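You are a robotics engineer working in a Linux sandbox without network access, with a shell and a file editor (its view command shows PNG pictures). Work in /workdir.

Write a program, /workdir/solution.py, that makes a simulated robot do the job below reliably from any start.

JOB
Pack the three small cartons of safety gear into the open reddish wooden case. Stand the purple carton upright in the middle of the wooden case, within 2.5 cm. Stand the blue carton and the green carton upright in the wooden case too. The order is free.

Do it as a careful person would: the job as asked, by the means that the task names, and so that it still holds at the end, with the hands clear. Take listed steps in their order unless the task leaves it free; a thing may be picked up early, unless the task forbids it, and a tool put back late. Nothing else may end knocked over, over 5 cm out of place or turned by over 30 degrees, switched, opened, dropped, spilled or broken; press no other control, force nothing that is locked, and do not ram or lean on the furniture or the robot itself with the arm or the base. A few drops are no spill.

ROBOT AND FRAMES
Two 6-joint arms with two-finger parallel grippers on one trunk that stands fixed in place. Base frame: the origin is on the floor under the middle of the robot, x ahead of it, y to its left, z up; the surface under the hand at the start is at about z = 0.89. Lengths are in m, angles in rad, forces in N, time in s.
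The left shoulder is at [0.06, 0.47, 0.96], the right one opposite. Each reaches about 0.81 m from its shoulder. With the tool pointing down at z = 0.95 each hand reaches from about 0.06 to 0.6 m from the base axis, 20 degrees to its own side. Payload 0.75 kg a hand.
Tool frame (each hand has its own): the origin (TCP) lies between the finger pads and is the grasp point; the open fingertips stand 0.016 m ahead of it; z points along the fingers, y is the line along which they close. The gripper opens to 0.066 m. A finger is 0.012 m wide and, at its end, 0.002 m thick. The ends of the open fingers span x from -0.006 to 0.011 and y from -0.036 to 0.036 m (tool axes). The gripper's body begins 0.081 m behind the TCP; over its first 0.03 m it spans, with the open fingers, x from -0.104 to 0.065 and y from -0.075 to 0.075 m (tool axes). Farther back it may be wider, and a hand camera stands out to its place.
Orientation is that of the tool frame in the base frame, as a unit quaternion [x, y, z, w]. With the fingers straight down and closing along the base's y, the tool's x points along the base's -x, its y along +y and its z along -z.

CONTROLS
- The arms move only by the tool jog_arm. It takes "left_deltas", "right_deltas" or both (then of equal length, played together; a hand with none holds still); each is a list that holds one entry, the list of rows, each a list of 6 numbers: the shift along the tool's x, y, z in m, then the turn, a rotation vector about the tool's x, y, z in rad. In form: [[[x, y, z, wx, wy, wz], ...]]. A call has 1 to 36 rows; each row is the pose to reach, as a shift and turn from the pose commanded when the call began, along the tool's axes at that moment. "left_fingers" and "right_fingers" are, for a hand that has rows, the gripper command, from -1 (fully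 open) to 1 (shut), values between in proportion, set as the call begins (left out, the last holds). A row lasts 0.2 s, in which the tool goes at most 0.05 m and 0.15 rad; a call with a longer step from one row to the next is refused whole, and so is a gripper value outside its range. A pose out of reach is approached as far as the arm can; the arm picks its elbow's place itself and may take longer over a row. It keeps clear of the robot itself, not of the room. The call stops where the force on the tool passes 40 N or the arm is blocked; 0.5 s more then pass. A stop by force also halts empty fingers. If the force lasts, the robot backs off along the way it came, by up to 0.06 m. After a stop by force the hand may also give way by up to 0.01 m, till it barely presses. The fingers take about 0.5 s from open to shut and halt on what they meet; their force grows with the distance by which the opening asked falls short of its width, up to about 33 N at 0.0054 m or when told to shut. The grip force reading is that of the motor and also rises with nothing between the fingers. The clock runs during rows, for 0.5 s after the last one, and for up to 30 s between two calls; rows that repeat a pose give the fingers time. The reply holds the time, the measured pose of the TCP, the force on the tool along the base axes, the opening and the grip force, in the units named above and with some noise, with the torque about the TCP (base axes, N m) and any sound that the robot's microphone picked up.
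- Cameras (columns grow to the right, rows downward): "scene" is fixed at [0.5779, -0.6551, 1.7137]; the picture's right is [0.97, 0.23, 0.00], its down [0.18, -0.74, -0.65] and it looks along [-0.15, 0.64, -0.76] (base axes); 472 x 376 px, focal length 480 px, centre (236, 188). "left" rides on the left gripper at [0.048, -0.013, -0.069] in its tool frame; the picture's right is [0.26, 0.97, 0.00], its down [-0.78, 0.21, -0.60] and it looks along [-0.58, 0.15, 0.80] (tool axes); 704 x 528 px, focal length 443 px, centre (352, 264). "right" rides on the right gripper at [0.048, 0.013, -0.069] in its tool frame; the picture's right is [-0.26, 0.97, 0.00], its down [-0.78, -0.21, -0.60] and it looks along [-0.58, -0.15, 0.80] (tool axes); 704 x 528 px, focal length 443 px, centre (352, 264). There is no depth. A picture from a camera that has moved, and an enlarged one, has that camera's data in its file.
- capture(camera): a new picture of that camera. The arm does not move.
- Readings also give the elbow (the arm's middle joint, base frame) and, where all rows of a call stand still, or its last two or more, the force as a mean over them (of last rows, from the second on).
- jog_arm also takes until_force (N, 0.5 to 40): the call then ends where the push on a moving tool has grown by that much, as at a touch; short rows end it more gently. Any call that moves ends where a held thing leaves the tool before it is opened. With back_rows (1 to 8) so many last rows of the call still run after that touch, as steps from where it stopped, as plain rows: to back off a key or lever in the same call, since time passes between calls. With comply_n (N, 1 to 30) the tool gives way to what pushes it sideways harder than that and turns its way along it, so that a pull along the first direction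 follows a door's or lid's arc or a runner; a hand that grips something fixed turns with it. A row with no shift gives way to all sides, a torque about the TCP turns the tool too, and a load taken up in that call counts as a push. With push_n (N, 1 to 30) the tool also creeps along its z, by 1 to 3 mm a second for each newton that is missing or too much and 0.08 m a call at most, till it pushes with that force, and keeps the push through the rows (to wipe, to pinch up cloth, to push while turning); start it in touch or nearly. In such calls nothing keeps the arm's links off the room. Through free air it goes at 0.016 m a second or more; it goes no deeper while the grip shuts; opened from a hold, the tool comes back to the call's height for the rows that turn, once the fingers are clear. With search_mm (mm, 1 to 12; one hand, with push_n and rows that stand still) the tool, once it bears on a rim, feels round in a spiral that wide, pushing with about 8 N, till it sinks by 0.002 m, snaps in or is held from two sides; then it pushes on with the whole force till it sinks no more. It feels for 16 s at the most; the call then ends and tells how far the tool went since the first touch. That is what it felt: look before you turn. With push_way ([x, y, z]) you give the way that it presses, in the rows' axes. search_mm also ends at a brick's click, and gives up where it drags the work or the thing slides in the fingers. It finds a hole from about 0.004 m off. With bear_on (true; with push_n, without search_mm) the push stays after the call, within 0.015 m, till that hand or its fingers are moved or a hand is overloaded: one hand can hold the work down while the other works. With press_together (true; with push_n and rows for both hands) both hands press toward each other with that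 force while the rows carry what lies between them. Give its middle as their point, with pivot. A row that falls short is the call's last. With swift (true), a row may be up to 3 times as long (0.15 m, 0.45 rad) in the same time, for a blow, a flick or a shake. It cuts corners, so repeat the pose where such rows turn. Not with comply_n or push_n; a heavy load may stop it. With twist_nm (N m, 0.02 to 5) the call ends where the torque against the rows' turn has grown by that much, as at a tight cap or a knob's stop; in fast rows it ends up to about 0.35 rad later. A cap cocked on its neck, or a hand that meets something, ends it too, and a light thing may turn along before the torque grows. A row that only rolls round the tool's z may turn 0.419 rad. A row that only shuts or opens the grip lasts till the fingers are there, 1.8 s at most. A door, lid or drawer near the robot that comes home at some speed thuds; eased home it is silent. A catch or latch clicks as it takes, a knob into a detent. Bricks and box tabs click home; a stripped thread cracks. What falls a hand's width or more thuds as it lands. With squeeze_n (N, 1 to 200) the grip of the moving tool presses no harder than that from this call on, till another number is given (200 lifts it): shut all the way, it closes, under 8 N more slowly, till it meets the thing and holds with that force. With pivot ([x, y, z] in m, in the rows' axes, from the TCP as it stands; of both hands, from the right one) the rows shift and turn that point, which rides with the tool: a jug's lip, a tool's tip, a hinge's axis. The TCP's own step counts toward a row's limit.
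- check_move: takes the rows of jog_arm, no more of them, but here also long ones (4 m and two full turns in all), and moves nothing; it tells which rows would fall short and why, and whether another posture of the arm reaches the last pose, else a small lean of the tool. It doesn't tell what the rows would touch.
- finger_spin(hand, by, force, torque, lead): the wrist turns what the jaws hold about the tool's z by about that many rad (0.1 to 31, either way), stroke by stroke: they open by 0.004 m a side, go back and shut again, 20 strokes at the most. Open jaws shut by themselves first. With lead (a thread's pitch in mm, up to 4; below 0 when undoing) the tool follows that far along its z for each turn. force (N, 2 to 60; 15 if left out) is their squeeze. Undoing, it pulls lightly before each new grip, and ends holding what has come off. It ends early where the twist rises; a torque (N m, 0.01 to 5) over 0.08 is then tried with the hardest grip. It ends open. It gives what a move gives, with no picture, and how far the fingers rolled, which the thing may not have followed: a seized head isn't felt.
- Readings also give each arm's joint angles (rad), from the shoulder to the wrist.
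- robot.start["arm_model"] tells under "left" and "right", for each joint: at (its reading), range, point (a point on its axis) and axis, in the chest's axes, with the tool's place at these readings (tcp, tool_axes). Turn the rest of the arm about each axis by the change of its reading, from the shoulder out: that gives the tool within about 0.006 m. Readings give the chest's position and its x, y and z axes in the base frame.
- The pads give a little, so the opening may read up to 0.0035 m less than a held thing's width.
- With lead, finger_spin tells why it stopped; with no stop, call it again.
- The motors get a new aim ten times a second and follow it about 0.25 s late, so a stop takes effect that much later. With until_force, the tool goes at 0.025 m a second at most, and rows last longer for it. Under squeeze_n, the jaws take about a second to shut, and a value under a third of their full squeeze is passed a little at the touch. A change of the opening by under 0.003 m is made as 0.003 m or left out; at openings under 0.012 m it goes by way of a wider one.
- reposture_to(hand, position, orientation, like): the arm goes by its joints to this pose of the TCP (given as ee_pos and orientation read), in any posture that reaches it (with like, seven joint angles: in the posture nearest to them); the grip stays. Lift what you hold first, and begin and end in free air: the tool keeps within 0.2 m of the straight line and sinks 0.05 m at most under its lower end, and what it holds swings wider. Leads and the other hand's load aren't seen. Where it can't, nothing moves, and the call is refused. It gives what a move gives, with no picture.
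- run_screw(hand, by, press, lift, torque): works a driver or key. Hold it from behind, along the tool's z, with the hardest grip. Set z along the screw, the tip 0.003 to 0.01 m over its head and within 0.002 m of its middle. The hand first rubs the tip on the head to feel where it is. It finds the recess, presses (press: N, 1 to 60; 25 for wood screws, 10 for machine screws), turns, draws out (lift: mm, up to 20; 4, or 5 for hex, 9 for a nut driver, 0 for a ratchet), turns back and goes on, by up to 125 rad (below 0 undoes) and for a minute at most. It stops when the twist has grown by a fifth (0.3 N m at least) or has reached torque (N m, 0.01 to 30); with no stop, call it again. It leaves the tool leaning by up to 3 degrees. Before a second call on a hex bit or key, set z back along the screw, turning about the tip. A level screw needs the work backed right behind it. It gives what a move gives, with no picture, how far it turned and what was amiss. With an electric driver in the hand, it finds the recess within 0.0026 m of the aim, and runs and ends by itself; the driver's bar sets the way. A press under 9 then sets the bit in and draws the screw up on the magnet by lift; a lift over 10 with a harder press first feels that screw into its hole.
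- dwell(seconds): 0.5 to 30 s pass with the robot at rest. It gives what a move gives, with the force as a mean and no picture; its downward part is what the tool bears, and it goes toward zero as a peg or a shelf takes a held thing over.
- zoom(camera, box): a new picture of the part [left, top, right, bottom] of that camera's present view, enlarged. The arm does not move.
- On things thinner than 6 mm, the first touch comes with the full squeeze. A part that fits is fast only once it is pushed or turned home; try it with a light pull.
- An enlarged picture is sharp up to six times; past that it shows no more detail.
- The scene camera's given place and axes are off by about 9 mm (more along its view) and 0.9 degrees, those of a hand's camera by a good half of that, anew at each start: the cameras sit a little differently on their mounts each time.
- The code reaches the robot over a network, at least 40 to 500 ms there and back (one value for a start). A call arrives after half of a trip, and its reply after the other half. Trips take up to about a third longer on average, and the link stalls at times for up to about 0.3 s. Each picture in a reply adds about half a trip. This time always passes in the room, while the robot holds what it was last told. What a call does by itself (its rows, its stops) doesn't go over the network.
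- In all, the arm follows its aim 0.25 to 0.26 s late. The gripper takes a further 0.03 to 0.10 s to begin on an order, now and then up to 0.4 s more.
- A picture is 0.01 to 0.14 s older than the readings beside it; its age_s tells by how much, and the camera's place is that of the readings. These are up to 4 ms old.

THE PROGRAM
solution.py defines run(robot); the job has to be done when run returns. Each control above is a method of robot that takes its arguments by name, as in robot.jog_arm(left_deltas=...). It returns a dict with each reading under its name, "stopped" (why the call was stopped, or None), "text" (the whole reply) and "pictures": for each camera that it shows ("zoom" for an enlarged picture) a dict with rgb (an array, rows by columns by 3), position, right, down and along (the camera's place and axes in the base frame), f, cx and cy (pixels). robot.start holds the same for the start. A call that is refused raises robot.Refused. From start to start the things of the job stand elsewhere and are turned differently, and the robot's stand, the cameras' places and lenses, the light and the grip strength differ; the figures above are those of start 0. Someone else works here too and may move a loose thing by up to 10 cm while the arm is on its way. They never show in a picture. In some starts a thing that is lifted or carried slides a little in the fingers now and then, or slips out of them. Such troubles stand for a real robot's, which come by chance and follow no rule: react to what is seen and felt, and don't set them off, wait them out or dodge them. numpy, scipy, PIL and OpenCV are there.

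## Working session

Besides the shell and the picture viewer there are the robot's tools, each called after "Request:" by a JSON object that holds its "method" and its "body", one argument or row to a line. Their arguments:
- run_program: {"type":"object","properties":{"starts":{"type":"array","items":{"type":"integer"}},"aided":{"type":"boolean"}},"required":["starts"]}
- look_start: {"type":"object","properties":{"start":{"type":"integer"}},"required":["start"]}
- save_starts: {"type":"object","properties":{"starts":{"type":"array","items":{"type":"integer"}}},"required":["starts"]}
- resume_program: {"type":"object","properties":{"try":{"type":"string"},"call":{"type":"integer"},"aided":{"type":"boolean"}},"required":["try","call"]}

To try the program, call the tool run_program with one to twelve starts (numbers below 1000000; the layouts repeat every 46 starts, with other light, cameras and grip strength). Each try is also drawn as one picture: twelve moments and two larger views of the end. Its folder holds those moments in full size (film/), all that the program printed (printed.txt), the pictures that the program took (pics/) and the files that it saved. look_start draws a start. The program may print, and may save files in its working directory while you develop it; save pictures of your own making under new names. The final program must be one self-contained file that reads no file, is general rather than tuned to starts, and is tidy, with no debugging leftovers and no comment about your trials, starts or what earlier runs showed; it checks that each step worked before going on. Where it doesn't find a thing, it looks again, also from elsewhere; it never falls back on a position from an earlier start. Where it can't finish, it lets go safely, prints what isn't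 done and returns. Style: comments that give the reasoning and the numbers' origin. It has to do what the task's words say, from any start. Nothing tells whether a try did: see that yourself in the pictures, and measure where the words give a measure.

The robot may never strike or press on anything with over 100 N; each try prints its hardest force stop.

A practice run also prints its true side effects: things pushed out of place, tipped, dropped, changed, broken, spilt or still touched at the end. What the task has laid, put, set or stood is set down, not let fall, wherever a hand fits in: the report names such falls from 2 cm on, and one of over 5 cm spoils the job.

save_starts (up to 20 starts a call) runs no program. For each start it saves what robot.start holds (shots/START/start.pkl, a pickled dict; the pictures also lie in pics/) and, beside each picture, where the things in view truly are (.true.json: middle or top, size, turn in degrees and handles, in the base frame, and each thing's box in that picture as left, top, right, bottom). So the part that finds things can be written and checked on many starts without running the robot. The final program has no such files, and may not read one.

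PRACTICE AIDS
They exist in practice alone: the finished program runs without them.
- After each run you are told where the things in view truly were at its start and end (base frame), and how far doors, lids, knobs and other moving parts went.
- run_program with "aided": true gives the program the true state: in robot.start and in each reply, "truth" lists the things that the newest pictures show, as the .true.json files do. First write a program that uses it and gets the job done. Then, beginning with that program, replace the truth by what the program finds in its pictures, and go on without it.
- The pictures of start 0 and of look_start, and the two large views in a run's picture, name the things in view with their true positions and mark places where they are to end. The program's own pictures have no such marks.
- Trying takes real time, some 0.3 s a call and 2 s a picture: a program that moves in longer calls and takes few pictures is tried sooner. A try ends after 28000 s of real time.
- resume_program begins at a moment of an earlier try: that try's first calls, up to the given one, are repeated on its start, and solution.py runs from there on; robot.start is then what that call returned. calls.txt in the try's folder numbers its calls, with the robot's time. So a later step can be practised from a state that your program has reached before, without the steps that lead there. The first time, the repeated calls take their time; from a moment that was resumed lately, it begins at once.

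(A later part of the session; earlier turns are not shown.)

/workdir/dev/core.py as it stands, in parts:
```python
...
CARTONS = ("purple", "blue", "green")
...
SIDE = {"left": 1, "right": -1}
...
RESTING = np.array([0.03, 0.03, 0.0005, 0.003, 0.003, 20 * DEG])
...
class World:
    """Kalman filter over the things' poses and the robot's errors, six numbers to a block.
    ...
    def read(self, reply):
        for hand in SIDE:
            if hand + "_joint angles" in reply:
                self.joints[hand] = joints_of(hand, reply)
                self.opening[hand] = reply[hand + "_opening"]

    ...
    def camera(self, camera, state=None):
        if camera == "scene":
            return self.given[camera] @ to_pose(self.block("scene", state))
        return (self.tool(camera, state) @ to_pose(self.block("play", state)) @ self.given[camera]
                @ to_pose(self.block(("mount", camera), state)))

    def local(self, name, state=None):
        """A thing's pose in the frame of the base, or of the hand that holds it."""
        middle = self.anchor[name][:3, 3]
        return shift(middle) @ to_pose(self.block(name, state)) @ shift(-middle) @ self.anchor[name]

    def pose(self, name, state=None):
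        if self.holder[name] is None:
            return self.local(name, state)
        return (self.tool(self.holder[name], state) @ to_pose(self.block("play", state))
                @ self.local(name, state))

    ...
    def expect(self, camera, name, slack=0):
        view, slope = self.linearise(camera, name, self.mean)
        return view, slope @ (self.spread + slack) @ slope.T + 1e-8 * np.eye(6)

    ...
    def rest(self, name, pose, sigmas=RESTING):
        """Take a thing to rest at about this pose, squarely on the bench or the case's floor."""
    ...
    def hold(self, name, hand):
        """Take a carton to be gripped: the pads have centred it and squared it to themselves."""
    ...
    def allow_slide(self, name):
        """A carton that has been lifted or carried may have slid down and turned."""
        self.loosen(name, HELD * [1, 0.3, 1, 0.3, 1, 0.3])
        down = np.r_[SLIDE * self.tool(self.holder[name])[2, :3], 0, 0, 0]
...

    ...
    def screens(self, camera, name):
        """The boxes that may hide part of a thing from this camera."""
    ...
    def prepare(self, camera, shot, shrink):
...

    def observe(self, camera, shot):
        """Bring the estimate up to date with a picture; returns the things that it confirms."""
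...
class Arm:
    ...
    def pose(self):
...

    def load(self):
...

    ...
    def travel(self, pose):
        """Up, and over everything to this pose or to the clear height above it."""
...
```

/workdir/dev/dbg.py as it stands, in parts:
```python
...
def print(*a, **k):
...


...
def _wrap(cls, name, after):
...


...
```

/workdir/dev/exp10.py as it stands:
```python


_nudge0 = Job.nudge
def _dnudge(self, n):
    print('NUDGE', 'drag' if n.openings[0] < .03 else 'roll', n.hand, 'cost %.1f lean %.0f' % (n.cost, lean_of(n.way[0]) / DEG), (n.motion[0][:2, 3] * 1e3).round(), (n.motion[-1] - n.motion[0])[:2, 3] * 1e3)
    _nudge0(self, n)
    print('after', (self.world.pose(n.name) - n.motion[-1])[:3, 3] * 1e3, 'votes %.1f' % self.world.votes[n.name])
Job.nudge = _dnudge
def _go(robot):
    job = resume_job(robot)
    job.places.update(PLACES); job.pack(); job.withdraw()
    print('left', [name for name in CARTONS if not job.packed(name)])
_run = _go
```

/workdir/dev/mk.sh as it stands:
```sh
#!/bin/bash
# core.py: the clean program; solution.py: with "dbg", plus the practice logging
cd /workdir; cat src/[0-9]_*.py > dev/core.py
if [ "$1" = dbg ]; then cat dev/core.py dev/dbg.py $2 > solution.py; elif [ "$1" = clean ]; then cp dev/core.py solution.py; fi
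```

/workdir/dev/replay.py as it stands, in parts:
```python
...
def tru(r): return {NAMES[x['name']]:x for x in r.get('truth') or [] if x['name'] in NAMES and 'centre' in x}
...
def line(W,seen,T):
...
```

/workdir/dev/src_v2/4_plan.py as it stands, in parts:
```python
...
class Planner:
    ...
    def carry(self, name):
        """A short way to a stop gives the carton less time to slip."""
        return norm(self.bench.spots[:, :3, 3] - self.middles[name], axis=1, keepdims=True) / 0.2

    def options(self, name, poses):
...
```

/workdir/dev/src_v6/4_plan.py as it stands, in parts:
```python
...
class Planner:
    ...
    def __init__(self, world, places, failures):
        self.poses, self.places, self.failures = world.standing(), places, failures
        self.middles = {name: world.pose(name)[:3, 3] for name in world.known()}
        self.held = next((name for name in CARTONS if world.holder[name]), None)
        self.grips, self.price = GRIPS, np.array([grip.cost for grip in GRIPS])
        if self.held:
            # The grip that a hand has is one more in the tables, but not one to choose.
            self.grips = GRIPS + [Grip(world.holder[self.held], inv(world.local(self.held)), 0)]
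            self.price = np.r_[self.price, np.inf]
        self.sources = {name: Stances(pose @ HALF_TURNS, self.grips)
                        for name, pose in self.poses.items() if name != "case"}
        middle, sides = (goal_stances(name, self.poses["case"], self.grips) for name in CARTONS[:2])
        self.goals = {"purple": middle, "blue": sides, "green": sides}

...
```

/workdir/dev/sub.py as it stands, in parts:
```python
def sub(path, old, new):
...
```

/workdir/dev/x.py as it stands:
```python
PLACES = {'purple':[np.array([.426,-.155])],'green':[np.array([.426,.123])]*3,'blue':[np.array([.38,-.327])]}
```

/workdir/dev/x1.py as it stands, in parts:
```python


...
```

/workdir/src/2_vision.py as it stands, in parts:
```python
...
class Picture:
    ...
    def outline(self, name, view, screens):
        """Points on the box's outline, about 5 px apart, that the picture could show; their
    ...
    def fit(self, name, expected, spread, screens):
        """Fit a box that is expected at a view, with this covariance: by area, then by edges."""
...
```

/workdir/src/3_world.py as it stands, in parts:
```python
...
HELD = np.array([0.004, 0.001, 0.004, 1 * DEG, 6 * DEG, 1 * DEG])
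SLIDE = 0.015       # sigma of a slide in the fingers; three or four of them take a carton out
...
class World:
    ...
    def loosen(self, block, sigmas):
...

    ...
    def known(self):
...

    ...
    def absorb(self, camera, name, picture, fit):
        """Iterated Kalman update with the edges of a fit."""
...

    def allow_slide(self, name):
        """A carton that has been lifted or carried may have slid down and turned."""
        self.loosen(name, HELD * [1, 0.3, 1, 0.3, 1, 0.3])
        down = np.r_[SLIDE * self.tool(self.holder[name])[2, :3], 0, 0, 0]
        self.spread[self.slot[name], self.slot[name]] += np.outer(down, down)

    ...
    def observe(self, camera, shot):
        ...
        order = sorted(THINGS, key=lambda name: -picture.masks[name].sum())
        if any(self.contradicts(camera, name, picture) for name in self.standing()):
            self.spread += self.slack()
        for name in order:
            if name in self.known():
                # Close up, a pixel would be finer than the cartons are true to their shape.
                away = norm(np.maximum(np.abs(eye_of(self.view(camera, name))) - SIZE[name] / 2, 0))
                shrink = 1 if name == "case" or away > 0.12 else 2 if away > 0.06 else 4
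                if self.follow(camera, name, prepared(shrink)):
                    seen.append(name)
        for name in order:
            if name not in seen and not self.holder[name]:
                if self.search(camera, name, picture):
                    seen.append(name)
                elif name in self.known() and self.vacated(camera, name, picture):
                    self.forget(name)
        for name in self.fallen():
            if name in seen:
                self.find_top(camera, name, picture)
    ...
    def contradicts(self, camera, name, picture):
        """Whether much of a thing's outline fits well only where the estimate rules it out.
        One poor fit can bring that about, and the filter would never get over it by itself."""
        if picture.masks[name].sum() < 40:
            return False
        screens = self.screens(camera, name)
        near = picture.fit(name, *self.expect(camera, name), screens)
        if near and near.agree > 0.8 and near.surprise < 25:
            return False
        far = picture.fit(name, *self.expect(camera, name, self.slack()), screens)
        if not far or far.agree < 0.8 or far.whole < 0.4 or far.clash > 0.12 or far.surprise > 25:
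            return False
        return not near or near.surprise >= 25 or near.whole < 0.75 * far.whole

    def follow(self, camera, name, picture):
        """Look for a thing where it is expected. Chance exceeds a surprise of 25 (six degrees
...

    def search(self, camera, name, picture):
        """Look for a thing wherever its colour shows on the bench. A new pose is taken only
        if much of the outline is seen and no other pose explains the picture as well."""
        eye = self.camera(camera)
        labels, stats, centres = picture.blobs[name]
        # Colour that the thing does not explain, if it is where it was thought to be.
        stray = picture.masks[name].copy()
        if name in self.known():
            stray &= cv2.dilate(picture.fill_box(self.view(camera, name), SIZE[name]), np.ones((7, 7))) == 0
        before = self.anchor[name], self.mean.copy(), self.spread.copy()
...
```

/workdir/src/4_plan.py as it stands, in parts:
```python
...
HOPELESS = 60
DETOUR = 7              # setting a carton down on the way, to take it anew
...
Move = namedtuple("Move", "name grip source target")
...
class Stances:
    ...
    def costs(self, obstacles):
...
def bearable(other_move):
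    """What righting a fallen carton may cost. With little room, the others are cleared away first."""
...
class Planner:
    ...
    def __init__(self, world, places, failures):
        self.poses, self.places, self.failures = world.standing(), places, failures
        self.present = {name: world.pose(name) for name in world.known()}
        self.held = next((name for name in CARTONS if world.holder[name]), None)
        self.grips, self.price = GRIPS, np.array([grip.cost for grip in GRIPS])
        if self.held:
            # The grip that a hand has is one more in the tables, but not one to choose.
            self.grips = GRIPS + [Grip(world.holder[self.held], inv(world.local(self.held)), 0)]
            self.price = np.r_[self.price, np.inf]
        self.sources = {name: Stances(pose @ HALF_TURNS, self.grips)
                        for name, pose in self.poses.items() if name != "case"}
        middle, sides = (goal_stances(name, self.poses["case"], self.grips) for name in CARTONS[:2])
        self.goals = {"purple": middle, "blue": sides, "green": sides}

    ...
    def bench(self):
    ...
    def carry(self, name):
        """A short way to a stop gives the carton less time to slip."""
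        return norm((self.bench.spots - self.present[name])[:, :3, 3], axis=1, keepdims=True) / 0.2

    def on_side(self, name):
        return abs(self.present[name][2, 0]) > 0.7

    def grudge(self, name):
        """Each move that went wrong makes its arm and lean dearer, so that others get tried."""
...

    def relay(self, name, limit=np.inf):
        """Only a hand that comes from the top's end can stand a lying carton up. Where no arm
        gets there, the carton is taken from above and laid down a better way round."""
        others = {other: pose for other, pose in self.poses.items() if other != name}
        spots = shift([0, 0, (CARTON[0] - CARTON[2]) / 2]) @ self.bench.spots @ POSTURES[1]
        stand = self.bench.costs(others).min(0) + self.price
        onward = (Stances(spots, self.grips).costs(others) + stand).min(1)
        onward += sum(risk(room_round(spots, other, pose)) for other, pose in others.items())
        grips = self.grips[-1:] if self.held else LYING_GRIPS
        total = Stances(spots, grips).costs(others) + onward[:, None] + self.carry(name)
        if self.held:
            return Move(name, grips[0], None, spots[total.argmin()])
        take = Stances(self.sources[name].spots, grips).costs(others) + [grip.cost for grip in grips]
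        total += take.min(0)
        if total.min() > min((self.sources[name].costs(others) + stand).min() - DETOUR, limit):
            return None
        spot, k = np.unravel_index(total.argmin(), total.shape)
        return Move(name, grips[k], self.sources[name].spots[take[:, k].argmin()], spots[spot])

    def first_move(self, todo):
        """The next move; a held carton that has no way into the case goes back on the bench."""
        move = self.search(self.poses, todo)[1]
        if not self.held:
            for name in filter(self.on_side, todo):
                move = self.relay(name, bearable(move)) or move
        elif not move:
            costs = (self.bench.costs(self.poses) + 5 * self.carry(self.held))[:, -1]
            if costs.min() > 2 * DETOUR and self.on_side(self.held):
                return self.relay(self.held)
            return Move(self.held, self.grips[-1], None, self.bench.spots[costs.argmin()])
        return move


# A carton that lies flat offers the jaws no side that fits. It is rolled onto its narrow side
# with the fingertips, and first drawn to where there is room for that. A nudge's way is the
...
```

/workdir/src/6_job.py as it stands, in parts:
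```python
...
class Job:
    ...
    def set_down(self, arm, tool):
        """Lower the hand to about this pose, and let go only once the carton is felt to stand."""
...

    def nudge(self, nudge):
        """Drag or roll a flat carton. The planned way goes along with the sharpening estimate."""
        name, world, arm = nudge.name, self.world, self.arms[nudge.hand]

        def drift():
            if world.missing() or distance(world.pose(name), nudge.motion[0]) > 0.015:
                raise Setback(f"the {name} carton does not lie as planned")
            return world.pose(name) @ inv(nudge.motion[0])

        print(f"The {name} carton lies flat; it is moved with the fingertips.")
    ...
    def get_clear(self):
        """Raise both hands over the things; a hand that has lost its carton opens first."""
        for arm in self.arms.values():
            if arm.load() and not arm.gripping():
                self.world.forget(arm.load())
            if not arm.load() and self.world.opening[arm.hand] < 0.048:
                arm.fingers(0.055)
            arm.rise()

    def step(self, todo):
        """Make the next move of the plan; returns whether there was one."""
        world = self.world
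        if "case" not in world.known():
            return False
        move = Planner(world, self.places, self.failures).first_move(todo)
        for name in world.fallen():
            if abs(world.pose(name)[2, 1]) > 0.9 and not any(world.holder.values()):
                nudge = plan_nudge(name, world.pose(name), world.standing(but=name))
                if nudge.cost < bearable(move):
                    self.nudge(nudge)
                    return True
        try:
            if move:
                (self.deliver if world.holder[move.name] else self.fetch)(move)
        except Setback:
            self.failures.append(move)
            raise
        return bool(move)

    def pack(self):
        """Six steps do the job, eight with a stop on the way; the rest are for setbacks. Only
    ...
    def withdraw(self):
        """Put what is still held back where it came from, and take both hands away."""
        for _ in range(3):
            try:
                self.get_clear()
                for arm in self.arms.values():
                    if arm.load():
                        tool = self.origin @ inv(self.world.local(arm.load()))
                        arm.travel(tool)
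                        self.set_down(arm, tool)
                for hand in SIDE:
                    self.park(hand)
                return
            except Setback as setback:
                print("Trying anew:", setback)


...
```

View /workdir/dev/a.png

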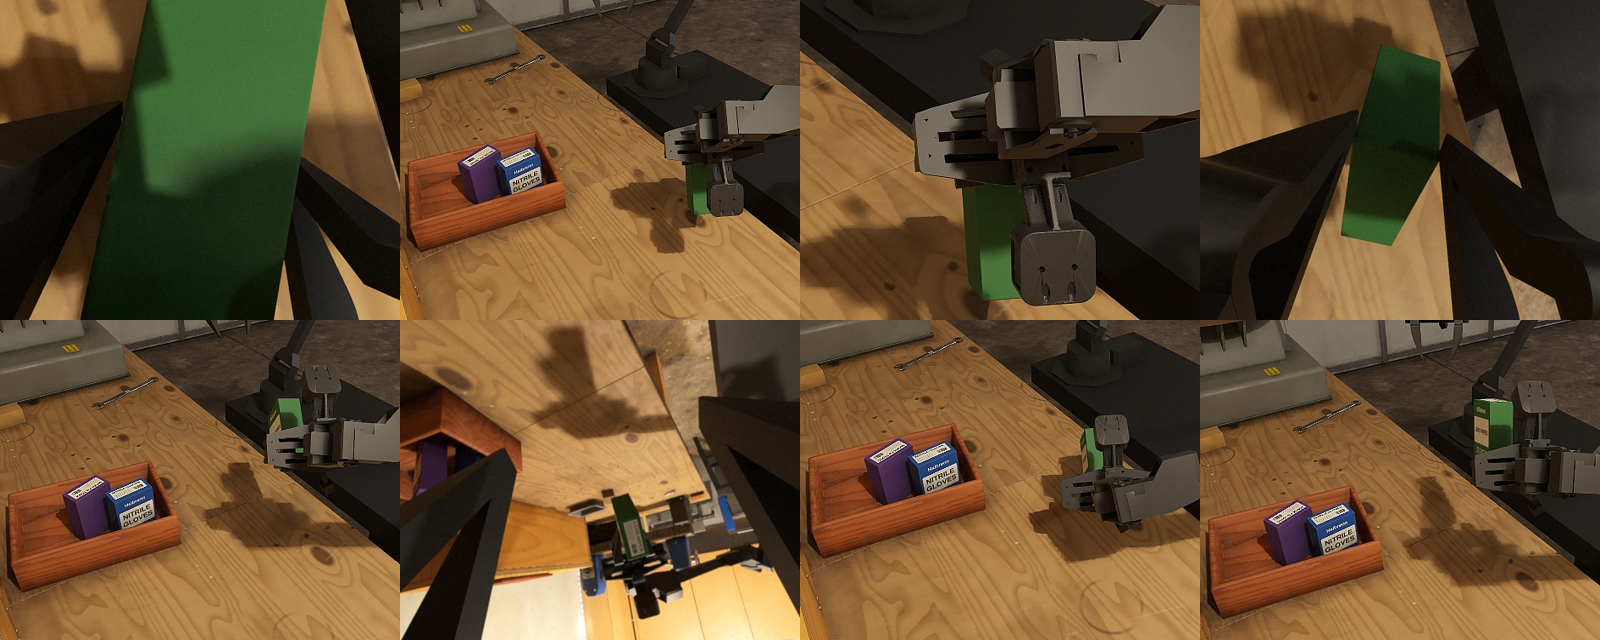

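```bash
cd /workdir && sed -n '/def fit(/,/def fit_fingers/p' src/2_vision.py | head -120; cat dev/replay.py; ls -la runs/045_start40/log.pkl
```

```text
    def fit(self, name, expected, spread, screens):
        """Fit a box that is expected at a view, with this covariance: by area, then by edges."""
        scale = 0.3 * np.sqrt(self.masks[name].sum() + 400)
        prior = inv(spread)

        def score(steps):
            return (self.cover(name, expected @ to_pose(steps))
                    - 0.5 * scale * np.einsum("ni,ij,nj->n", steps, prior, steps))

        step = best_sample(score, 2 * spread, self.rng)
        return self.refine(name, expected, spread, step, lambda view: self.outline(name, view, screens))

    def fit_fingers(self, expected, spread, opening):
"""replay.py run k1,k2..: feed a logged run's pictures to the present World; draw overlays at these calls"""
import sys,pickle,time;sys.path.insert(0,'dev')
import core
from core import *
from PIL import Image
NAMES = {'box of mask filters': 'purple', 'box of nitrile gloves': 'blue', 'box of lens wipes': 'green', 'cherry box': 'case'}
def tru(r): return {NAMES[x['name']]:x for x in r.get('truth') or [] if x['name'] in NAMES and 'centre' in x}
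def overlay(W,cam,shot,before=None):
    p=Picture(shot,1,W.red[cam])
    if cam!='scene': p.hide_fingers(W.view(cam,'fingers'),W.opening[cam],5)
    p.sort_colours(before or {});im=np.zeros_like(p.rgb);im[p.wood]=(200,180,120);im[p.grey]=(70,70,70)
    for n,col in dict(case=(200,60,20),purple=(170,0,220),blue=(0,90,255),green=(0,220,0)).items(): im[p.masks[n]]=col
    out=[]
    for I in (np.clip(p.rgb*1.2,0,255),im):
        k=600/I.shape[1];I=cv2.resize(I.astype(np.uint8),None,fx=k,fy=k)
        for views,c in ((before or {},(255,255,0)),({n:W.view(cam,n) for n in W.known()},(0,255,255))):
            for n,v in views.items():
                P,_,_=p.outline(n,v,[])
                for u in p.project(apply(v,P)): cv2.circle(I,tuple(int(x) for x in (u+.5)*k),1,c,-1)
        out.append(cv2.copyMakeBorder(I[:480],0,max(0,480-I.shape[0]),0,0,cv2.BORDER_CONSTANT))
    return np.vstack(out)
def line(W,seen,T):
    o=[];worst=0
    for n in THINGS:
        if n not in W.known(): o.append(n[0]+'?');continue
        P=W.pose(n);tag=(n[0].upper() if n in seen else n[0])+('*' if W.holder[n] else '')
        if n in T:
            d=(P[:3,3]-T[n]['centre'])*1e3;y=(np.degrees(yaw_of(P))-T[n].get('yaw',0)+90)%180-90;tag+='(%.0f,%.0f,%.0f;%.0f)'%(*d,y)
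        if W.holder[n]: tag+='[l%.0f s%.0f]'%(np.degrees(np.arcsin(W.local(n)[2,0])),W.hang_sigma(n)*1e3)
        if abs(P[2,2])<.9: tag+='LYING'
        o.append(tag)
    return ' '.join(o)
def replay(run,show=(),quiet=False,each=None):
    L=pickle.load(open(f'runs/{run}/log.pkl','rb'));W=World(L[0][2]);ims=[];moved=False
    for k,(n,a,r) in enumerate(L):
        if k and n not in ('capture','zoom'):
            W.read(r);moved=True
            for h in SIDE:
                held=[x for x in CARTONS if W.holder[x]==h];f=a.get(h+'_fingers')
                ok=-.007<W.opening[h]-.04<.003
                if f==1 and ok and not held and W.standing():
                    x=min((x for x in W.standing() if x!='case'),key=lambda x:norm((W.pose(x)-W.tool(h))[:3,3]));W.hold(x,h)
                elif held and not ok:
                    if f is not None and W.pose(held[0])[2,3]<.96: W.rest(held[0],W.pose(held[0]),RESTING*[.15,.15,1,1,1,.15])
                    else: W.forget(held[0])
            continue
        for x in CARTONS:
            if W.holder[x] and moved: W.allow_slide(x)
        moved=False
        for c in (('scene','left','right') if k==0 else r['pictures']):
            cam='scene' if c=='zoom' else c;shot=r['pictures'][c];before={x:W.view(cam,x) for x in W.known()}
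            seen=W.observe(cam,shot)
            if not quiet: print(f'#{k} {cam}:',line(W,seen,tru(r)),flush=True)
            if each: each(k,cam,W,seen,tru(r),before)
            if k in show: ims.append(overlay(W,cam,shot,before))
        if show and k>=max(show): break
    if ims: Image.fromarray(np.hstack(ims)).save('dev/a.png')
if __name__=='__main__': replay(sys.argv[1],[int(x) for x in sys.argv[2].split(',')] if len(sys.argv)>2 else ())
-rw-r--r-- 1 agent agent 143450287 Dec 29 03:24 runs/045_start40/log.pkl
```

```bash
cd /workdir && bash dev/mk.sh && cat > dev/t12.py <<'EOF'
import sys,copy;sys.path.insert(0,'dev')
from replay import *
L=pickle.load(open('runs/045_start40/log.pkl','rb'))
st=dict(L[0][2]); st['pictures']={c:L[i+1][2]['pictures'][c] for i,c in enumerate(('scene','left','right'))}
W=World(st)
for n in CARTONS: W.lying[n]=.9
for c in ('scene','left','right'): W.observe(c,st['pictures'][c])
def look(W,k,p=True):
    r=L[k][2]; c=list(r['pictures'])[0]; cam='scene' if c=='zoom' else c
    seen=W.observe(cam,r['pictures'][c])
    if p:
        G=inv(W.local('green')); print(' #%d'%k,cam,line(W,seen,tru(r)),(G[:3,3]*1e3).round())
for k in range(4,61):
    n,a,r=L[k]
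    if n in('capture','zoom'):
        if k in (22,26,31): W.allow_slide('green')
        look(W,k,False)
    else:
        W.read(r)
        if k in (20,59): W.hold('green','left')
        if k==39: W.rest('green',W.pose('green'),RESTING*[.15,.15,1,1,1,.15])
pickle.dump(W,open('dev/w60.pkl','wb'))
for times in (1,2,4,8):
    print('times',times)
    V=copy.deepcopy(W)
    for _ in range(times): V.allow_slide('green')
    for k in (61,62,63): look(V,k)
    V.read(L[64][2]); V.read(L[65][2])
    for k in (66,67): look(V,k)
EOF
python dev/t12.py
```

```text
times 1
 #61 right C p(9,-1,0;-2) b(8,-1,0;0) g*(15,7,74;3)[l50 s16]LYING [-2. -0. -2.]
 #62 scene C P(9,-1,0;-2) B(8,-1,0;0) g*(15,7,74;3)[l50 s16]LYING [-2. -0. -2.]
 #63 left c p(9,-1,0;-2) b(8,-1,0;0) g*(15,7,74;3)[l50 s16]LYING [-2. -0. -2.]
 #66 right C p(9,-1,0;-2) b(8,-1,0;0) g*(14,6,74;3)[l50 s16]LYING [-2. -0. -2.]
 #67 scene c p(9,-1,0;-2) b(8,-1,0;0) g*(14,6,74;3)[l50 s16]LYING [-2. -0. -2.]
times 2
 #61 right C p(9,-1,0;-2) b(8,-1,0;0) g*(15,7,74;3)[l50 s22]LYING [-2. -0. -2.]
 #62 scene C P(9,-1,0;-2) B(8,-1,0;0) g*(15,7,74;3)[l50 s22]LYING [-2. -0. -2.]
 #63 left c p(9,-1,0;-2) b(8,-1,0;0) g*(15,7,74;3)[l50 s22]LYING [-2. -0. -2.]
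 #66 right C p(9,-1,0;-2) b(8,-1,0;0) g*(14,6,74;3)[l50 s22]LYING [-2. -0. -2.]
 #67 scene c p(9,-1,0;-2) b(8,-1,0;0) g*(14,6,74;3)[l50 s22]LYING [-2. -0. -2.]
times 4
 #61 right C p(9,-1,0;-2) b(8,-1,0;0) g*(15,7,74;3)[l50 s31]LYING [-2. -0. -2.]
 #62 scene C P(9,-1,0;-2) B(8,-1,0;0) g*(15,7,74;3)[l50 s31]LYING [-2. -0. -2.]
 #63 left c p(9,-1,0;-2) b(8,-1,0;0) g*(15,7,74;3)[l50 s31]LYING [-2. -0. -2.]
 #66 right C p(9,-1,0;-2) b(8,-1,0;0) g*(14,6,74;3)[l50 s31]LYING [-2. -0. -2.]
 #67 scene c p(9,-1,0;-2) b(8,-1,0;0) g*(14,6,74;3)[l50 s31]LYING [-2. -0. -2.]
times 8
 #61 right C p(9,-1,0;-2) b(8,-1,0;0) g*(15,7,74;3)[l50 s44]LYING [-2. -0. -2.]
 #62 scene C P(9,-1,0;-2) B(8,-1,0;0) g*(15,7,74;3)[l50 s44]LYING [-2. -0. -2.]
 #63 left c p(9,-1,0;-2) b(8,-1,0;0) g*(15,7,74;3)[l50 s44]LYING [-2. -0. -2.]
 #66 right C p(9,-1,0;-2) b(8,-1,0;0) g*(14,6,74;3)[l50 s44]LYING [-2. -0. -2.]
 #67 scene c p(9,-1,0;-2) b(8,-1,0;0) g*(14,6,74;3)[l50 s44]LYING [-2. -0. -2.]
```

```bash
cd /workdir && sed -n '/^def best_sample/,/^class /p' src/2_vision.py | head -30; sed -n '/def refine/,$p' src/2_vision.py | head -70; cat > dev/t13.py <<'EOF'
import sys,copy;sys.path.insert(0,'dev')
from replay import *
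np.set_printoptions(precision=2,suppress=True)
L=pickle.load(open('runs/045_start40/log.pkl','rb'))
W=pickle.load(open('dev/w60.pkl','rb'))
print(tru(L[63][2])['green'], W.pose('green'))
for times in (1,4,16):
    V=copy.deepcopy(W)
    for _ in range(times): V.allow_slide('green')
    for shrink in (1,2,4):
        p=V.prepare('left',L[63][2]['pictures']['left'],shrink)
        f=p.fit('green',*V.expect('left','green'),V.screens('left','green'))
        print(times,shrink,p.masks['green'].sum(), f and (round(f.agree,2),round(f.whole,2),round(f.clash,2),round(f.surprise,1),((V.camera('left')@f.view)[:3,3]*1e3).round()))
EOF
python dev/t13.py
```

```text
def best_sample(score, spread, rng, rounds=8, count=250):
    """Cross-entropy search: the step that scores best, drawn at first with this covariance."""
    mean = np.zeros(6)
    for _ in range(rounds):
        steps = rng.multivariate_normal(mean, spread, count, check_valid="ignore")
        steps[0] = mean
        best = steps[np.argsort(-score(steps))[:count // 10]]
        spread = (best - mean).T @ (best - mean) / len(best) + 0.03 * spread
        mean = best.mean(0)
    return mean


class Match(namedtuple("Match", "points normals pixels weights")):
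    def refine(self, name, expected, spread, step, outline):
        """Draw the outline onto the picture's edges, starting at expected @ step."""
        prior = inv(spread)
        for reach in (10, 6, 4, 3):
            view = expected @ to_pose(step)
            points, normals, shares = outline(view)
            if len(points) < 8:
                return None
            pixels = self.project(apply(view, points))
            edges, found = self.find_edges(name, pixels, normals, reach)
            match = Match(points, normals, edges, None)
            for _ in range(3):
                # Neighbouring points share their errors, so each counts as good to 2 px only.
                miss = match.misses(self, view)
                match = match._replace(weights=found / (1 + (3 * miss / reach) ** 2) ** 2 / 2 ** 2)
                stiffness, pull = match.normal_equations(self, view)
                step = step - np.linalg.solve(stiffness + prior, pull + prior @ step)
                view = expected @ to_pose(step)
        on_edge = found & (np.abs(match.misses(self, view)) < 1.5)
        in_sight = on_edge | (name == "fingers")
        if name != "fingers":
            # Grey well inside the outline is most likely an arm in front of the thing.
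            in_sight |= ~(self.at(self.grey, pixels - 3 * normals) & self.at(self.grey, pixels - 6 * normals))
        if on_edge.sum() < 8:
            return None
        return Fit(view, match, step @ prior @ step, on_edge.sum() / in_sight.sum(),
                   shares[on_edge].sum(), 0 if name == "fingers" else self.clash(name, view))

    def clash(self, name, view):
        area = self.fill_box(view, SIZE[name])
        core = cv2.erode(area, np.ones((5, 5))) > 0
        labels = self.blobs[name][0]
        own = np.isin(labels, np.unique(labels[core & self.masks[name]]))
        spilt = own & (cv2.dilate(area, np.ones((7, 7))) == 0)
        wrong = (core & self.wood).sum() + spilt.sum()
        return wrong / max(wrong + (own & ~spilt).sum(), 1)

    def fit(self, name, expected, spread, screens):
        """Fit a box that is expected at a view, with this covariance: by area, then by edges."""
        scale = 0.3 * np.sqrt(self.masks[name].sum() + 400)
        prior = inv(spread)

        def score(steps):
            return (self.cover(name, expected @ to_pose(steps))
                    - 0.5 * scale * np.einsum("ni,ij,nj->n", steps, prior, steps))

        step = best_sample(score, 2 * spread, self.rng)
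        return self.refine(name, expected, spread, step, lambda view: self.outline(name, view, screens))

    def fit_fingers(self, expected, spread, opening):
        dark = -cv2.GaussianBlur(np.log(self.rgb.max(-1) + 10), (0, 0), 3)
        points, normals, _ = self.finger_outline(expected, opening)

        def score(steps):
            pixels = self.project(apply(expected @ to_pose(steps), points))
            contrast = self.sample(dark, pixels - 5 * normals) - self.sample(dark, pixels + 5 * normals)
            return np.clip(contrast, -0.3, 0.8).sum(1)

        step = best_sample(score, 2 * spread, self.rng, count=600)
        return self.refine("fingers", expected, spread, step,
                           lambda view: self.finger_outline(view, opening))

{'name': 'box of lens wipes', 'centre': [0.413, 0.116, 0.996], 'size': [0.075, 0.04, 0.1], 'yaw': 57.0, 'tilt': 145, 'foot_top_z': [0.933, 1.059]} [[-0.01 -0.86  0.5   0.43]
 [ 0.    0.5   0.86  0.12]
 [-1.    0.01 -0.    1.07]
 [ 0.    0.    0.    1.  ]]
1 1 41073 (np.float64(0.36), np.float64(0.51), np.float64(0.07), np.float64(32.5), array([419., 112., 993.]))
1 2 10363 (np.float64(0.24), np.float64(0.3), np.float64(0.18), np.float64(19.5), array([ 426.,  119., 1011.]))
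1 4 2618 (np.float64(0.25), np.float64(0.26), np.float64(0.3), np.float64(10.5), array([ 429.,  123., 1020.]))
4 1 41073 (np.float64(0.37), np.float64(0.51), np.float64(0.07), np.float64(10.9), array([420., 112., 994.]))
4 2 10363 (np.float64(0.45), np.float64(0.56), np.float64(0.06), np.float64(9.3), array([421., 115., 998.]))
4 4 2618 (np.float64(0.44), np.float64(0.46), np.float64(0.08), np.float64(6.6), array([ 424.,  117., 1006.]))
16 1 41073 (np.float64(0.25), np.float64(0.31), np.float64(0.07), np.float64(5.8), array([416., 107., 994.]))
16 2 10363 (np.float64(0.81), np.float64(0.78), np.float64(0.0), np.float64(8.5), array([420., 113., 996.]))
16 4 2618 (np.float64(0.88), np.float64(0.78), np.float64(0.0), np.float64(7.1), array([420., 113., 997.]))
```

```bash
cd /workdir && python - <<'EOF'
import sys; sys.path.insert(0,'dev')
from sub import sub
W='src/3_world.py'; J='src/6_job.py'; P='src/4_plan.py'
sub(W, '''    def allow_slide(self, name):
        """A carton that has been lifted or carried may have slid down and turned."""
        self.loosen(name, HELD * [1, 0.3, 1, 0.3, 1, 0.3])
        down = np.r_[SLIDE * self.tool(self.holder[name])[2, :3], 0, 0, 0]
''', '''    def allow_slide(self, name, times=1):
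        """A carton that has been lifted or carried may have slid down and turned."""
        self.loosen(name, HELD * [times, 0.3, times, 0.3, times, 0.3])
        down = np.r_[times * SLIDE * self.tool(self.holder[name])[2, :3], 0, 0, 0]
''')
sub(W, '''                if self.follow(camera, name, prepared(shrink)):
                    seen.append(name)
''', '''                if self.follow(camera, name, prepared(shrink)) or self.dangles(camera, name, prepared(shrink)):
                    seen.append(name)
''')
sub(W, '''    def search(self, camera, name, picture):
''', '''    def dangles(self, camera, name, picture):
        """Look for a held carton that has slid to the very fingertips and swung round there.
        That is rare, so it is believed only on a good fit of much of the outline."""
        if not self.holder[name] or picture.masks[name].sum() < 40:
            return False
        before = self.spread.copy()
        self.allow_slide(name, 4)
        fit = picture.fit(name, *self.expect(camera, name), self.screens(camera, name))
        if not fit or not fit.convinces():
            self.spread = before
            return False
        self.absorb(camera, name, picture, fit)
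        return True

    def search(self, camera, name, picture):
''')
sub(W, '''        if not far or far.agree < 0.8 or far.whole < 0.4 or far.clash > 0.12 or far.surprise > 25:
''', '''        if not far or not far.convinces():
''')
sub(P, '''    def relay(self, name, limit=np.inf):''', '''    def relay(self, name, limit):''')
sub(P, '''        if self.held:
            return Move(name, grips[0], None, spots[total.argmin()])
''', '''        if self.held:
            return Move(name, grips[0], None, spots[total.argmin()]) if total.min() < limit else None
''')
sub(P, '''            if costs.min() > 2 * DETOUR and self.on_side(self.held):
                return self.relay(self.held)
            return Move(self.held, self.grips[-1], None, self.bench.spots[costs.argmin()])
''', '''            move = self.relay(self.held, min(costs.min() - DETOUR, HOPELESS))
            if not move and costs.min() < HOPELESS:
                move = Move(self.held, self.grips[-1], None, self.bench.spots[costs.argmin()])
''')
sub(P, '''            for name in filter(self.on_side, todo):
                move = self.relay(name, bearable(move)) or move
''', '''            for name in todo:
                if abs(self.poses[name][2, 0]) > 0.9:
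                    move = self.relay(name, bearable(move)) or move
''')
sub(P, '''
    def on_side(self, name):
        return abs(self.present[name][2, 0]) > 0.7
''', '')
sub(P, '''        self.present = {name: world.pose(name) for name in world.known()}
''', '''        self.middles = {name: world.pose(name)[:3, 3] for name in world.known()}
''')
sub(P, '''        return norm((self.bench.spots - self.present[name])[:, :3, 3], axis=1, keepdims=True) / 0.2
''', '''        return norm(self.bench.spots[:, :3, 3] - self.middles[name], axis=1, keepdims=True) / 0.2
''')
sub(J, '''        try:
            if move:
                (self.deliver if world.holder[move.name] else self.fetch)(move)
        except Setback:
            self.failures.append(move)
            raise
        return bool(move)
''', '''        if not move:
            return self.put_back()
        try:
            (self.deliver if world.holder[move.name] else self.fetch)(move)
        except Setback:
            self.failures.append(move)
            raise
        return True
''')
sub(J, '''    def nudge(self, nudge):
''', '''    def put_back(self):
        """Put a held carton back where it came from; returns whether there was one."""
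        for arm in self.arms.values():
            if arm.load():
                tool = self.origin @ inv(self.world.local(arm.load()))
                arm.travel(tool)
                self.set_down(arm, tool)
                return True
        return False

    def nudge(self, nudge):
''')
sub(J, '''        """Put what is still held back where it came from, and take both hands away."""
''', '''        """Leave nothing in the hands, and take both away."""
''')
sub(J, '''                for arm in self.arms.values():
                    if arm.load():
                        tool = self.origin @ inv(self.world.local(arm.load()))
                        arm.travel(tool)
                        self.set_down(arm, tool)
                for hand in SIDE:
''', '''                self.put_back()
                for hand in SIDE:
''')
EOF
grep -n "^Fit" -B8 -A3 src/2_vision.py
```

```text
90-        miss = self.misses(picture, view)
91-        slope = (self.misses(picture, view @ to_pose(1e-5 * np.eye(6))) - miss) / 1e-5
92-        return (slope * self.weights) @ slope.T, (slope * self.weights) @ miss
93-
94-
95-# view: the fitted pose. surprise: its squared distance from the expected one, in sigmas.
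96-# agree: share of the outline in sight that lies on an edge. whole: share of all the outline
97-# that does. clash: share of the area that is plywood inside it, or its colour just outside.
98:Fit = namedtuple("Fit", "view match surprise agree whole clash")
99-
100-
101-class Picture:
```

```bash
cd /workdir && python - <<'EOF'
import sys; sys.path.insert(0,'dev')
from sub import sub
sub('src/2_vision.py', '''# view: the fitted pose. surprise: its squared distance from the expected one, in sigmas.
# agree: share of the outline in sight that lies on an edge. whole: share of all the outline
# that does. clash: share of the area that is plywood inside it, or its colour just outside.
Fit = namedtuple("Fit", "view match surprise agree whole clash")
''', '''class Fit(namedtuple("Fit", "view match surprise agree whole clash")):
    """view: the fitted pose. surprise: its squared distance from the expected one, in sigmas.
    agree: share of the outline in sight that lies on an edge. whole: share of all the outline
    that does. clash: share of the area that is plywood inside it, or its colour just outside."""

    def convinces(self):
        """Whether the fit is good enough to overrule what was believed."""
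        return self.agree >= 0.8 and self.whole >= 0.4 and self.clash <= 0.12 and self.surprise <= 25
''')
EOF
bash dev/mk.sh; sed -i 's/^for times in (1,2,4,8):/for times in (1,):/' dev/t12.py; python dev/t12.py; cat >> dev/dbg.py <<'EOF'


def _dang(W, out, dt, cam, name, pic):
    if out: print('DANGLES', cam, name, (inv(W.local(name))[:3, 3] * 1e3).round())
_wrap(World, 'dangles', _dang)
EOF
cat dev/exp10.py dev/x.py > dev/x1.py && bash dev/mkx.sh dev/x1.py
```

```text
times 1
 #61 right C p(9,-1,0;-2) b(8,-1,0;0) g*(15,7,74;3)[l50 s16]LYING [-2. -0. -2.]
 #62 scene C P(9,-1,0;-2) B(8,-1,0;0) g*(15,7,74;3)[l50 s16]LYING [-2. -0. -2.]
 #63 left c p(9,-1,0;-2) b(8,-1,0;0) g*(15,7,74;3)[l50 s16]LYING [-2. -0. -2.]
 #66 right C p(9,-1,0;-2) b(8,-1,0;0) g*(14,6,74;3)[l50 s16]LYING [-2. -0. -2.]
 #67 scene c p(9,-1,0;-2) b(8,-1,0;0) g*(14,6,74;3)[l50 s16]LYING [-2. -0. -2.]
```

Request:
{"method": "resume_program", "body": {
  "try": "041_start40",
  "call": 200,
  "aided": true
}}

```text
start 40: the program ran to its end; ended at 430 s after 132 calls; force stops 0; side effects: none; picture: runs/046_start40/film.png
truly, at the start (base frame, m): box of mask filters middle [0.426, -0.155, 0.94], turned 90.0 degrees; cherry box top [0.722, -0.19, 0.9], turned 80.0 degrees; box of nitrile gloves middle [0.38, -0.327, 0.94], turned 116.0 degrees; box of lens wipes middle [0.426, 0.123, 0.94], turned -20.0 degrees; cherry box middle [0.722, -0.19, 0.925], turned 80.0 degrees
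truly, at the end (base frame, m): box of mask filters middle [0.722, -0.188, 0.95], turned 20.0 degrees; cherry box top [0.722, -0.19, 0.9], turned 80.0 degrees; box of nitrile gloves middle [0.661, -0.139, 0.95], turned -175.0 degrees; box of lens wipes middle [0.635, -0.214, 0.95], turned 35.0 degrees; sanding blank middle [0.64, 0.453, 0.905], turned 70.0 degrees
#132 left []
```

```bash
cd /workdir && python - <<'EOF'
import sys; sys.path.insert(0,'dev')
from sub import sub
sub('src/3_world.py', "self.loosen(name, HELD * [times, 0.3, times, 0.3, times, 0.3])", "self.loosen(name, times * HELD * [1, 0.3, 1, 0.3, 1, 0.3])")
EOF
bash dev/mk.sh; cat > dev/t13.py <<'EOF'
import sys,copy;sys.path.insert(0,'dev')
from replay import *
np.set_printoptions(precision=2,suppress=True)
L=pickle.load(open('runs/045_start40/log.pkl','rb'))
W=pickle.load(open('dev/w60.pkl','rb'))
for k,cam in ((63,'left'),(67,'scene'),(66,'right')):
  for times in (3,4,5,6):
    V=copy.deepcopy(W); V.allow_slide('green'); V.allow_slide('green',times)
    if k>63: V.read(L[65][2])
    p=V.prepare(cam,list(L[k][2]['pictures'].values())[0],4 if cam=='left' else 1)
    o=[]
    for _ in range(6):
        f=p.fit('green',*V.expect(cam,'green'),V.screens(cam,'green'))
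        o.append(f and '%s%.2f/%.2f'%('*' if f.convinces() else '',f.agree,f.whole))
    print(k,times,p.masks['green'].sum(),o)
EOF
python dev/t13.py; python dev/t12.py;  grep -a "PLAN\|Trying\|slid\|DANG" runs/046_start40/trace.txt
```

```text
63 3 2618 ['*0.85/0.76', '0.49/0.52', None, '0.46/0.50', '*0.85/0.76', '*0.85/0.76']
63 4 2618 ['0.53/0.55', '*0.91/0.82', '*0.86/0.82', '0.53/0.58', None, '*0.88/0.78']
63 5 2618 [None, None, None, None, '*0.88/0.81', None]
63 6 2618 [None, None, None, None, '*0.91/0.81', '*0.91/0.81']
67 3 9059 ['0.49/0.15', '0.52/0.35', '0.46/0.14', '0.42/0.13', '0.42/0.12', '0.44/0.28']
67 4 9059 ['0.55/0.36', '0.55/0.18', '0.48/0.15', '0.45/0.14', '0.39/0.14', '0.47/0.15']
67 5 9059 ['0.49/0.23', '0.72/0.30', '0.55/0.46', '0.44/0.14', '0.35/0.25', '0.43/0.14']
67 6 9059 ['0.48/0.21', '0.41/0.12', None, '0.43/0.14', '0.70/0.31', '0.73/0.29']
66 3 3003 ['0.53/0.51', '0.53/0.52', '0.51/0.49', '0.23/0.22', '0.53/0.51', '0.53/0.52']
66 4 3003 ['0.51/0.50', '*0.80/0.80', '0.51/0.50', '0.76/0.76', '0.51/0.50', '0.51/0.50']
66 5 3003 ['0.51/0.54', '0.78/0.79', '0.57/0.56', '0.57/0.56', '0.76/0.76', '*0.80/0.80']
66 6 3003 ['0.76/0.76', '0.76/0.76', '*0.83/0.82', '0.78/0.78', '*0.80/0.80', '*0.80/0.80']
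times 1
 #61 right C p(9,-1,0;-2) b(8,-1,0;0) g*(15,7,74;3)[l50 s16]LYING [-2. -0. -2.]
 #62 scene C P(9,-1,0;-2) B(8,-1,0;0) g*(15,7,74;3)[l50 s16]LYING [-2. -0. -2.]
 #63 left c p(9,-1,0;-2) b(8,-1,0;0) G*(8,-3,0;2)[l78 s3]LYING [-54.  -1. -54.]
 #66 right C p(9,-1,0;-2) b(8,-1,0;0) G*(9,2,-1;4)[l76 s3]LYING [-49.  -1. -60.]
 #67 scene c p(9,-1,0;-2) b(8,-1,0;0) G*(8,1,0;3)[l77 s2]LYING [-49.  -1. -57.]
PLAN green left lean 70 d50 b-0 to (257,351) cost 0.3/0.3 2.9s
PLAN green left lean 71 d50 b-0 to (257,353) cost 0.0/0.3 3.0s
PLAN green left lean 50 d52 b-0 to (204,324) cost 0.2/0.1 3.2s
PLAN green left lean 50 d54 b1 to (203,325) cost 0.0/0.1 1.7s
PLAN green right lean 40 d33 b-0 to (-40,80) cost 0.0/5.7 0.3s
PLAN green right lean 40 d37 b-2 to (-40,80) cost 0.0/6.3 0.3s
PLAN none
PLAN none
```

```bash
cd /workdir && python - <<'EOF'
import sys; sys.path.insert(0,'dev')
from sub import sub
sub('src/3_world.py', '''        That is rare, so it is believed only on a good fit of much of the outline."""''',
 '''        That is rare, so it takes a convincing fit; in so wide a range every other search fails."""''')
sub('src/3_world.py', '''        fit = picture.fit(name, *self.expect(camera, name), self.screens(camera, name))
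        if not fit or not fit.convinces():
            self.spread = before
            return False
        self.absorb(camera, name, picture, fit)
        return True
''', '''        for _ in range(3):
            fit = picture.fit(name, *self.expect(camera, name), self.screens(camera, name))
            if fit and fit.convinces():
                self.absorb(camera, name, picture, fit)
                return True
        self.spread = before
        return False
''')
EOF
bash dev/mk.sh; cat >> dev/t12.py <<'EOF'
print(V.pose('green').round(2), tru(L[66][2])['green'], tru(L[96][2])['green'])
EOF
python dev/t12.py | tail -7
```

```text
 #63 left c p(9,-1,0;-2) b(8,-1,0;0) G*(8,-3,0;2)[l78 s3]LYING [-54.  -1. -54.]
 #66 right C p(9,-1,0;-2) b(8,-1,0;0) G*(9,2,-1;4)[l76 s3]LYING [-49.  -1. -60.]
 #67 scene c p(9,-1,0;-2) b(8,-1,0;0) G*(8,1,0;3)[l77 s2]LYING [-49.  -1. -57.]
[[-0.41 -0.87  0.28  0.42]
 [-0.69  0.5   0.53  0.12]
 [-0.6   0.02 -0.8   1.  ]
 [ 0.    0.    0.    1.  ]] {'name': 'box of lens wipes', 'centre': [0.414, 0.116, 0.996], 'size': [0.075, 0.04, 0.1], 'yaw': 57.0, 'tilt': 145, 'foot_top_z': [0.933, 1.059]} {'name': 'box of lens wipes', 'centre': [0.429, 0.021, 1.164], 'size': [0.075, 0.04, 0.1], 'yaw': 73.0, 'tilt': 20, 'foot_top_z': [1.103, 1.225]}
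```

```bash
cd /workdir && bash dev/mk.sh dbg dev/drop.py && cp -r src dev/src_v7 && rm -f runs/04[0-6]_start*/log.pkl.tmp && df -h . | tail -1
```

```text
/dev/vda        252G  2.7G   79G   4% /
```

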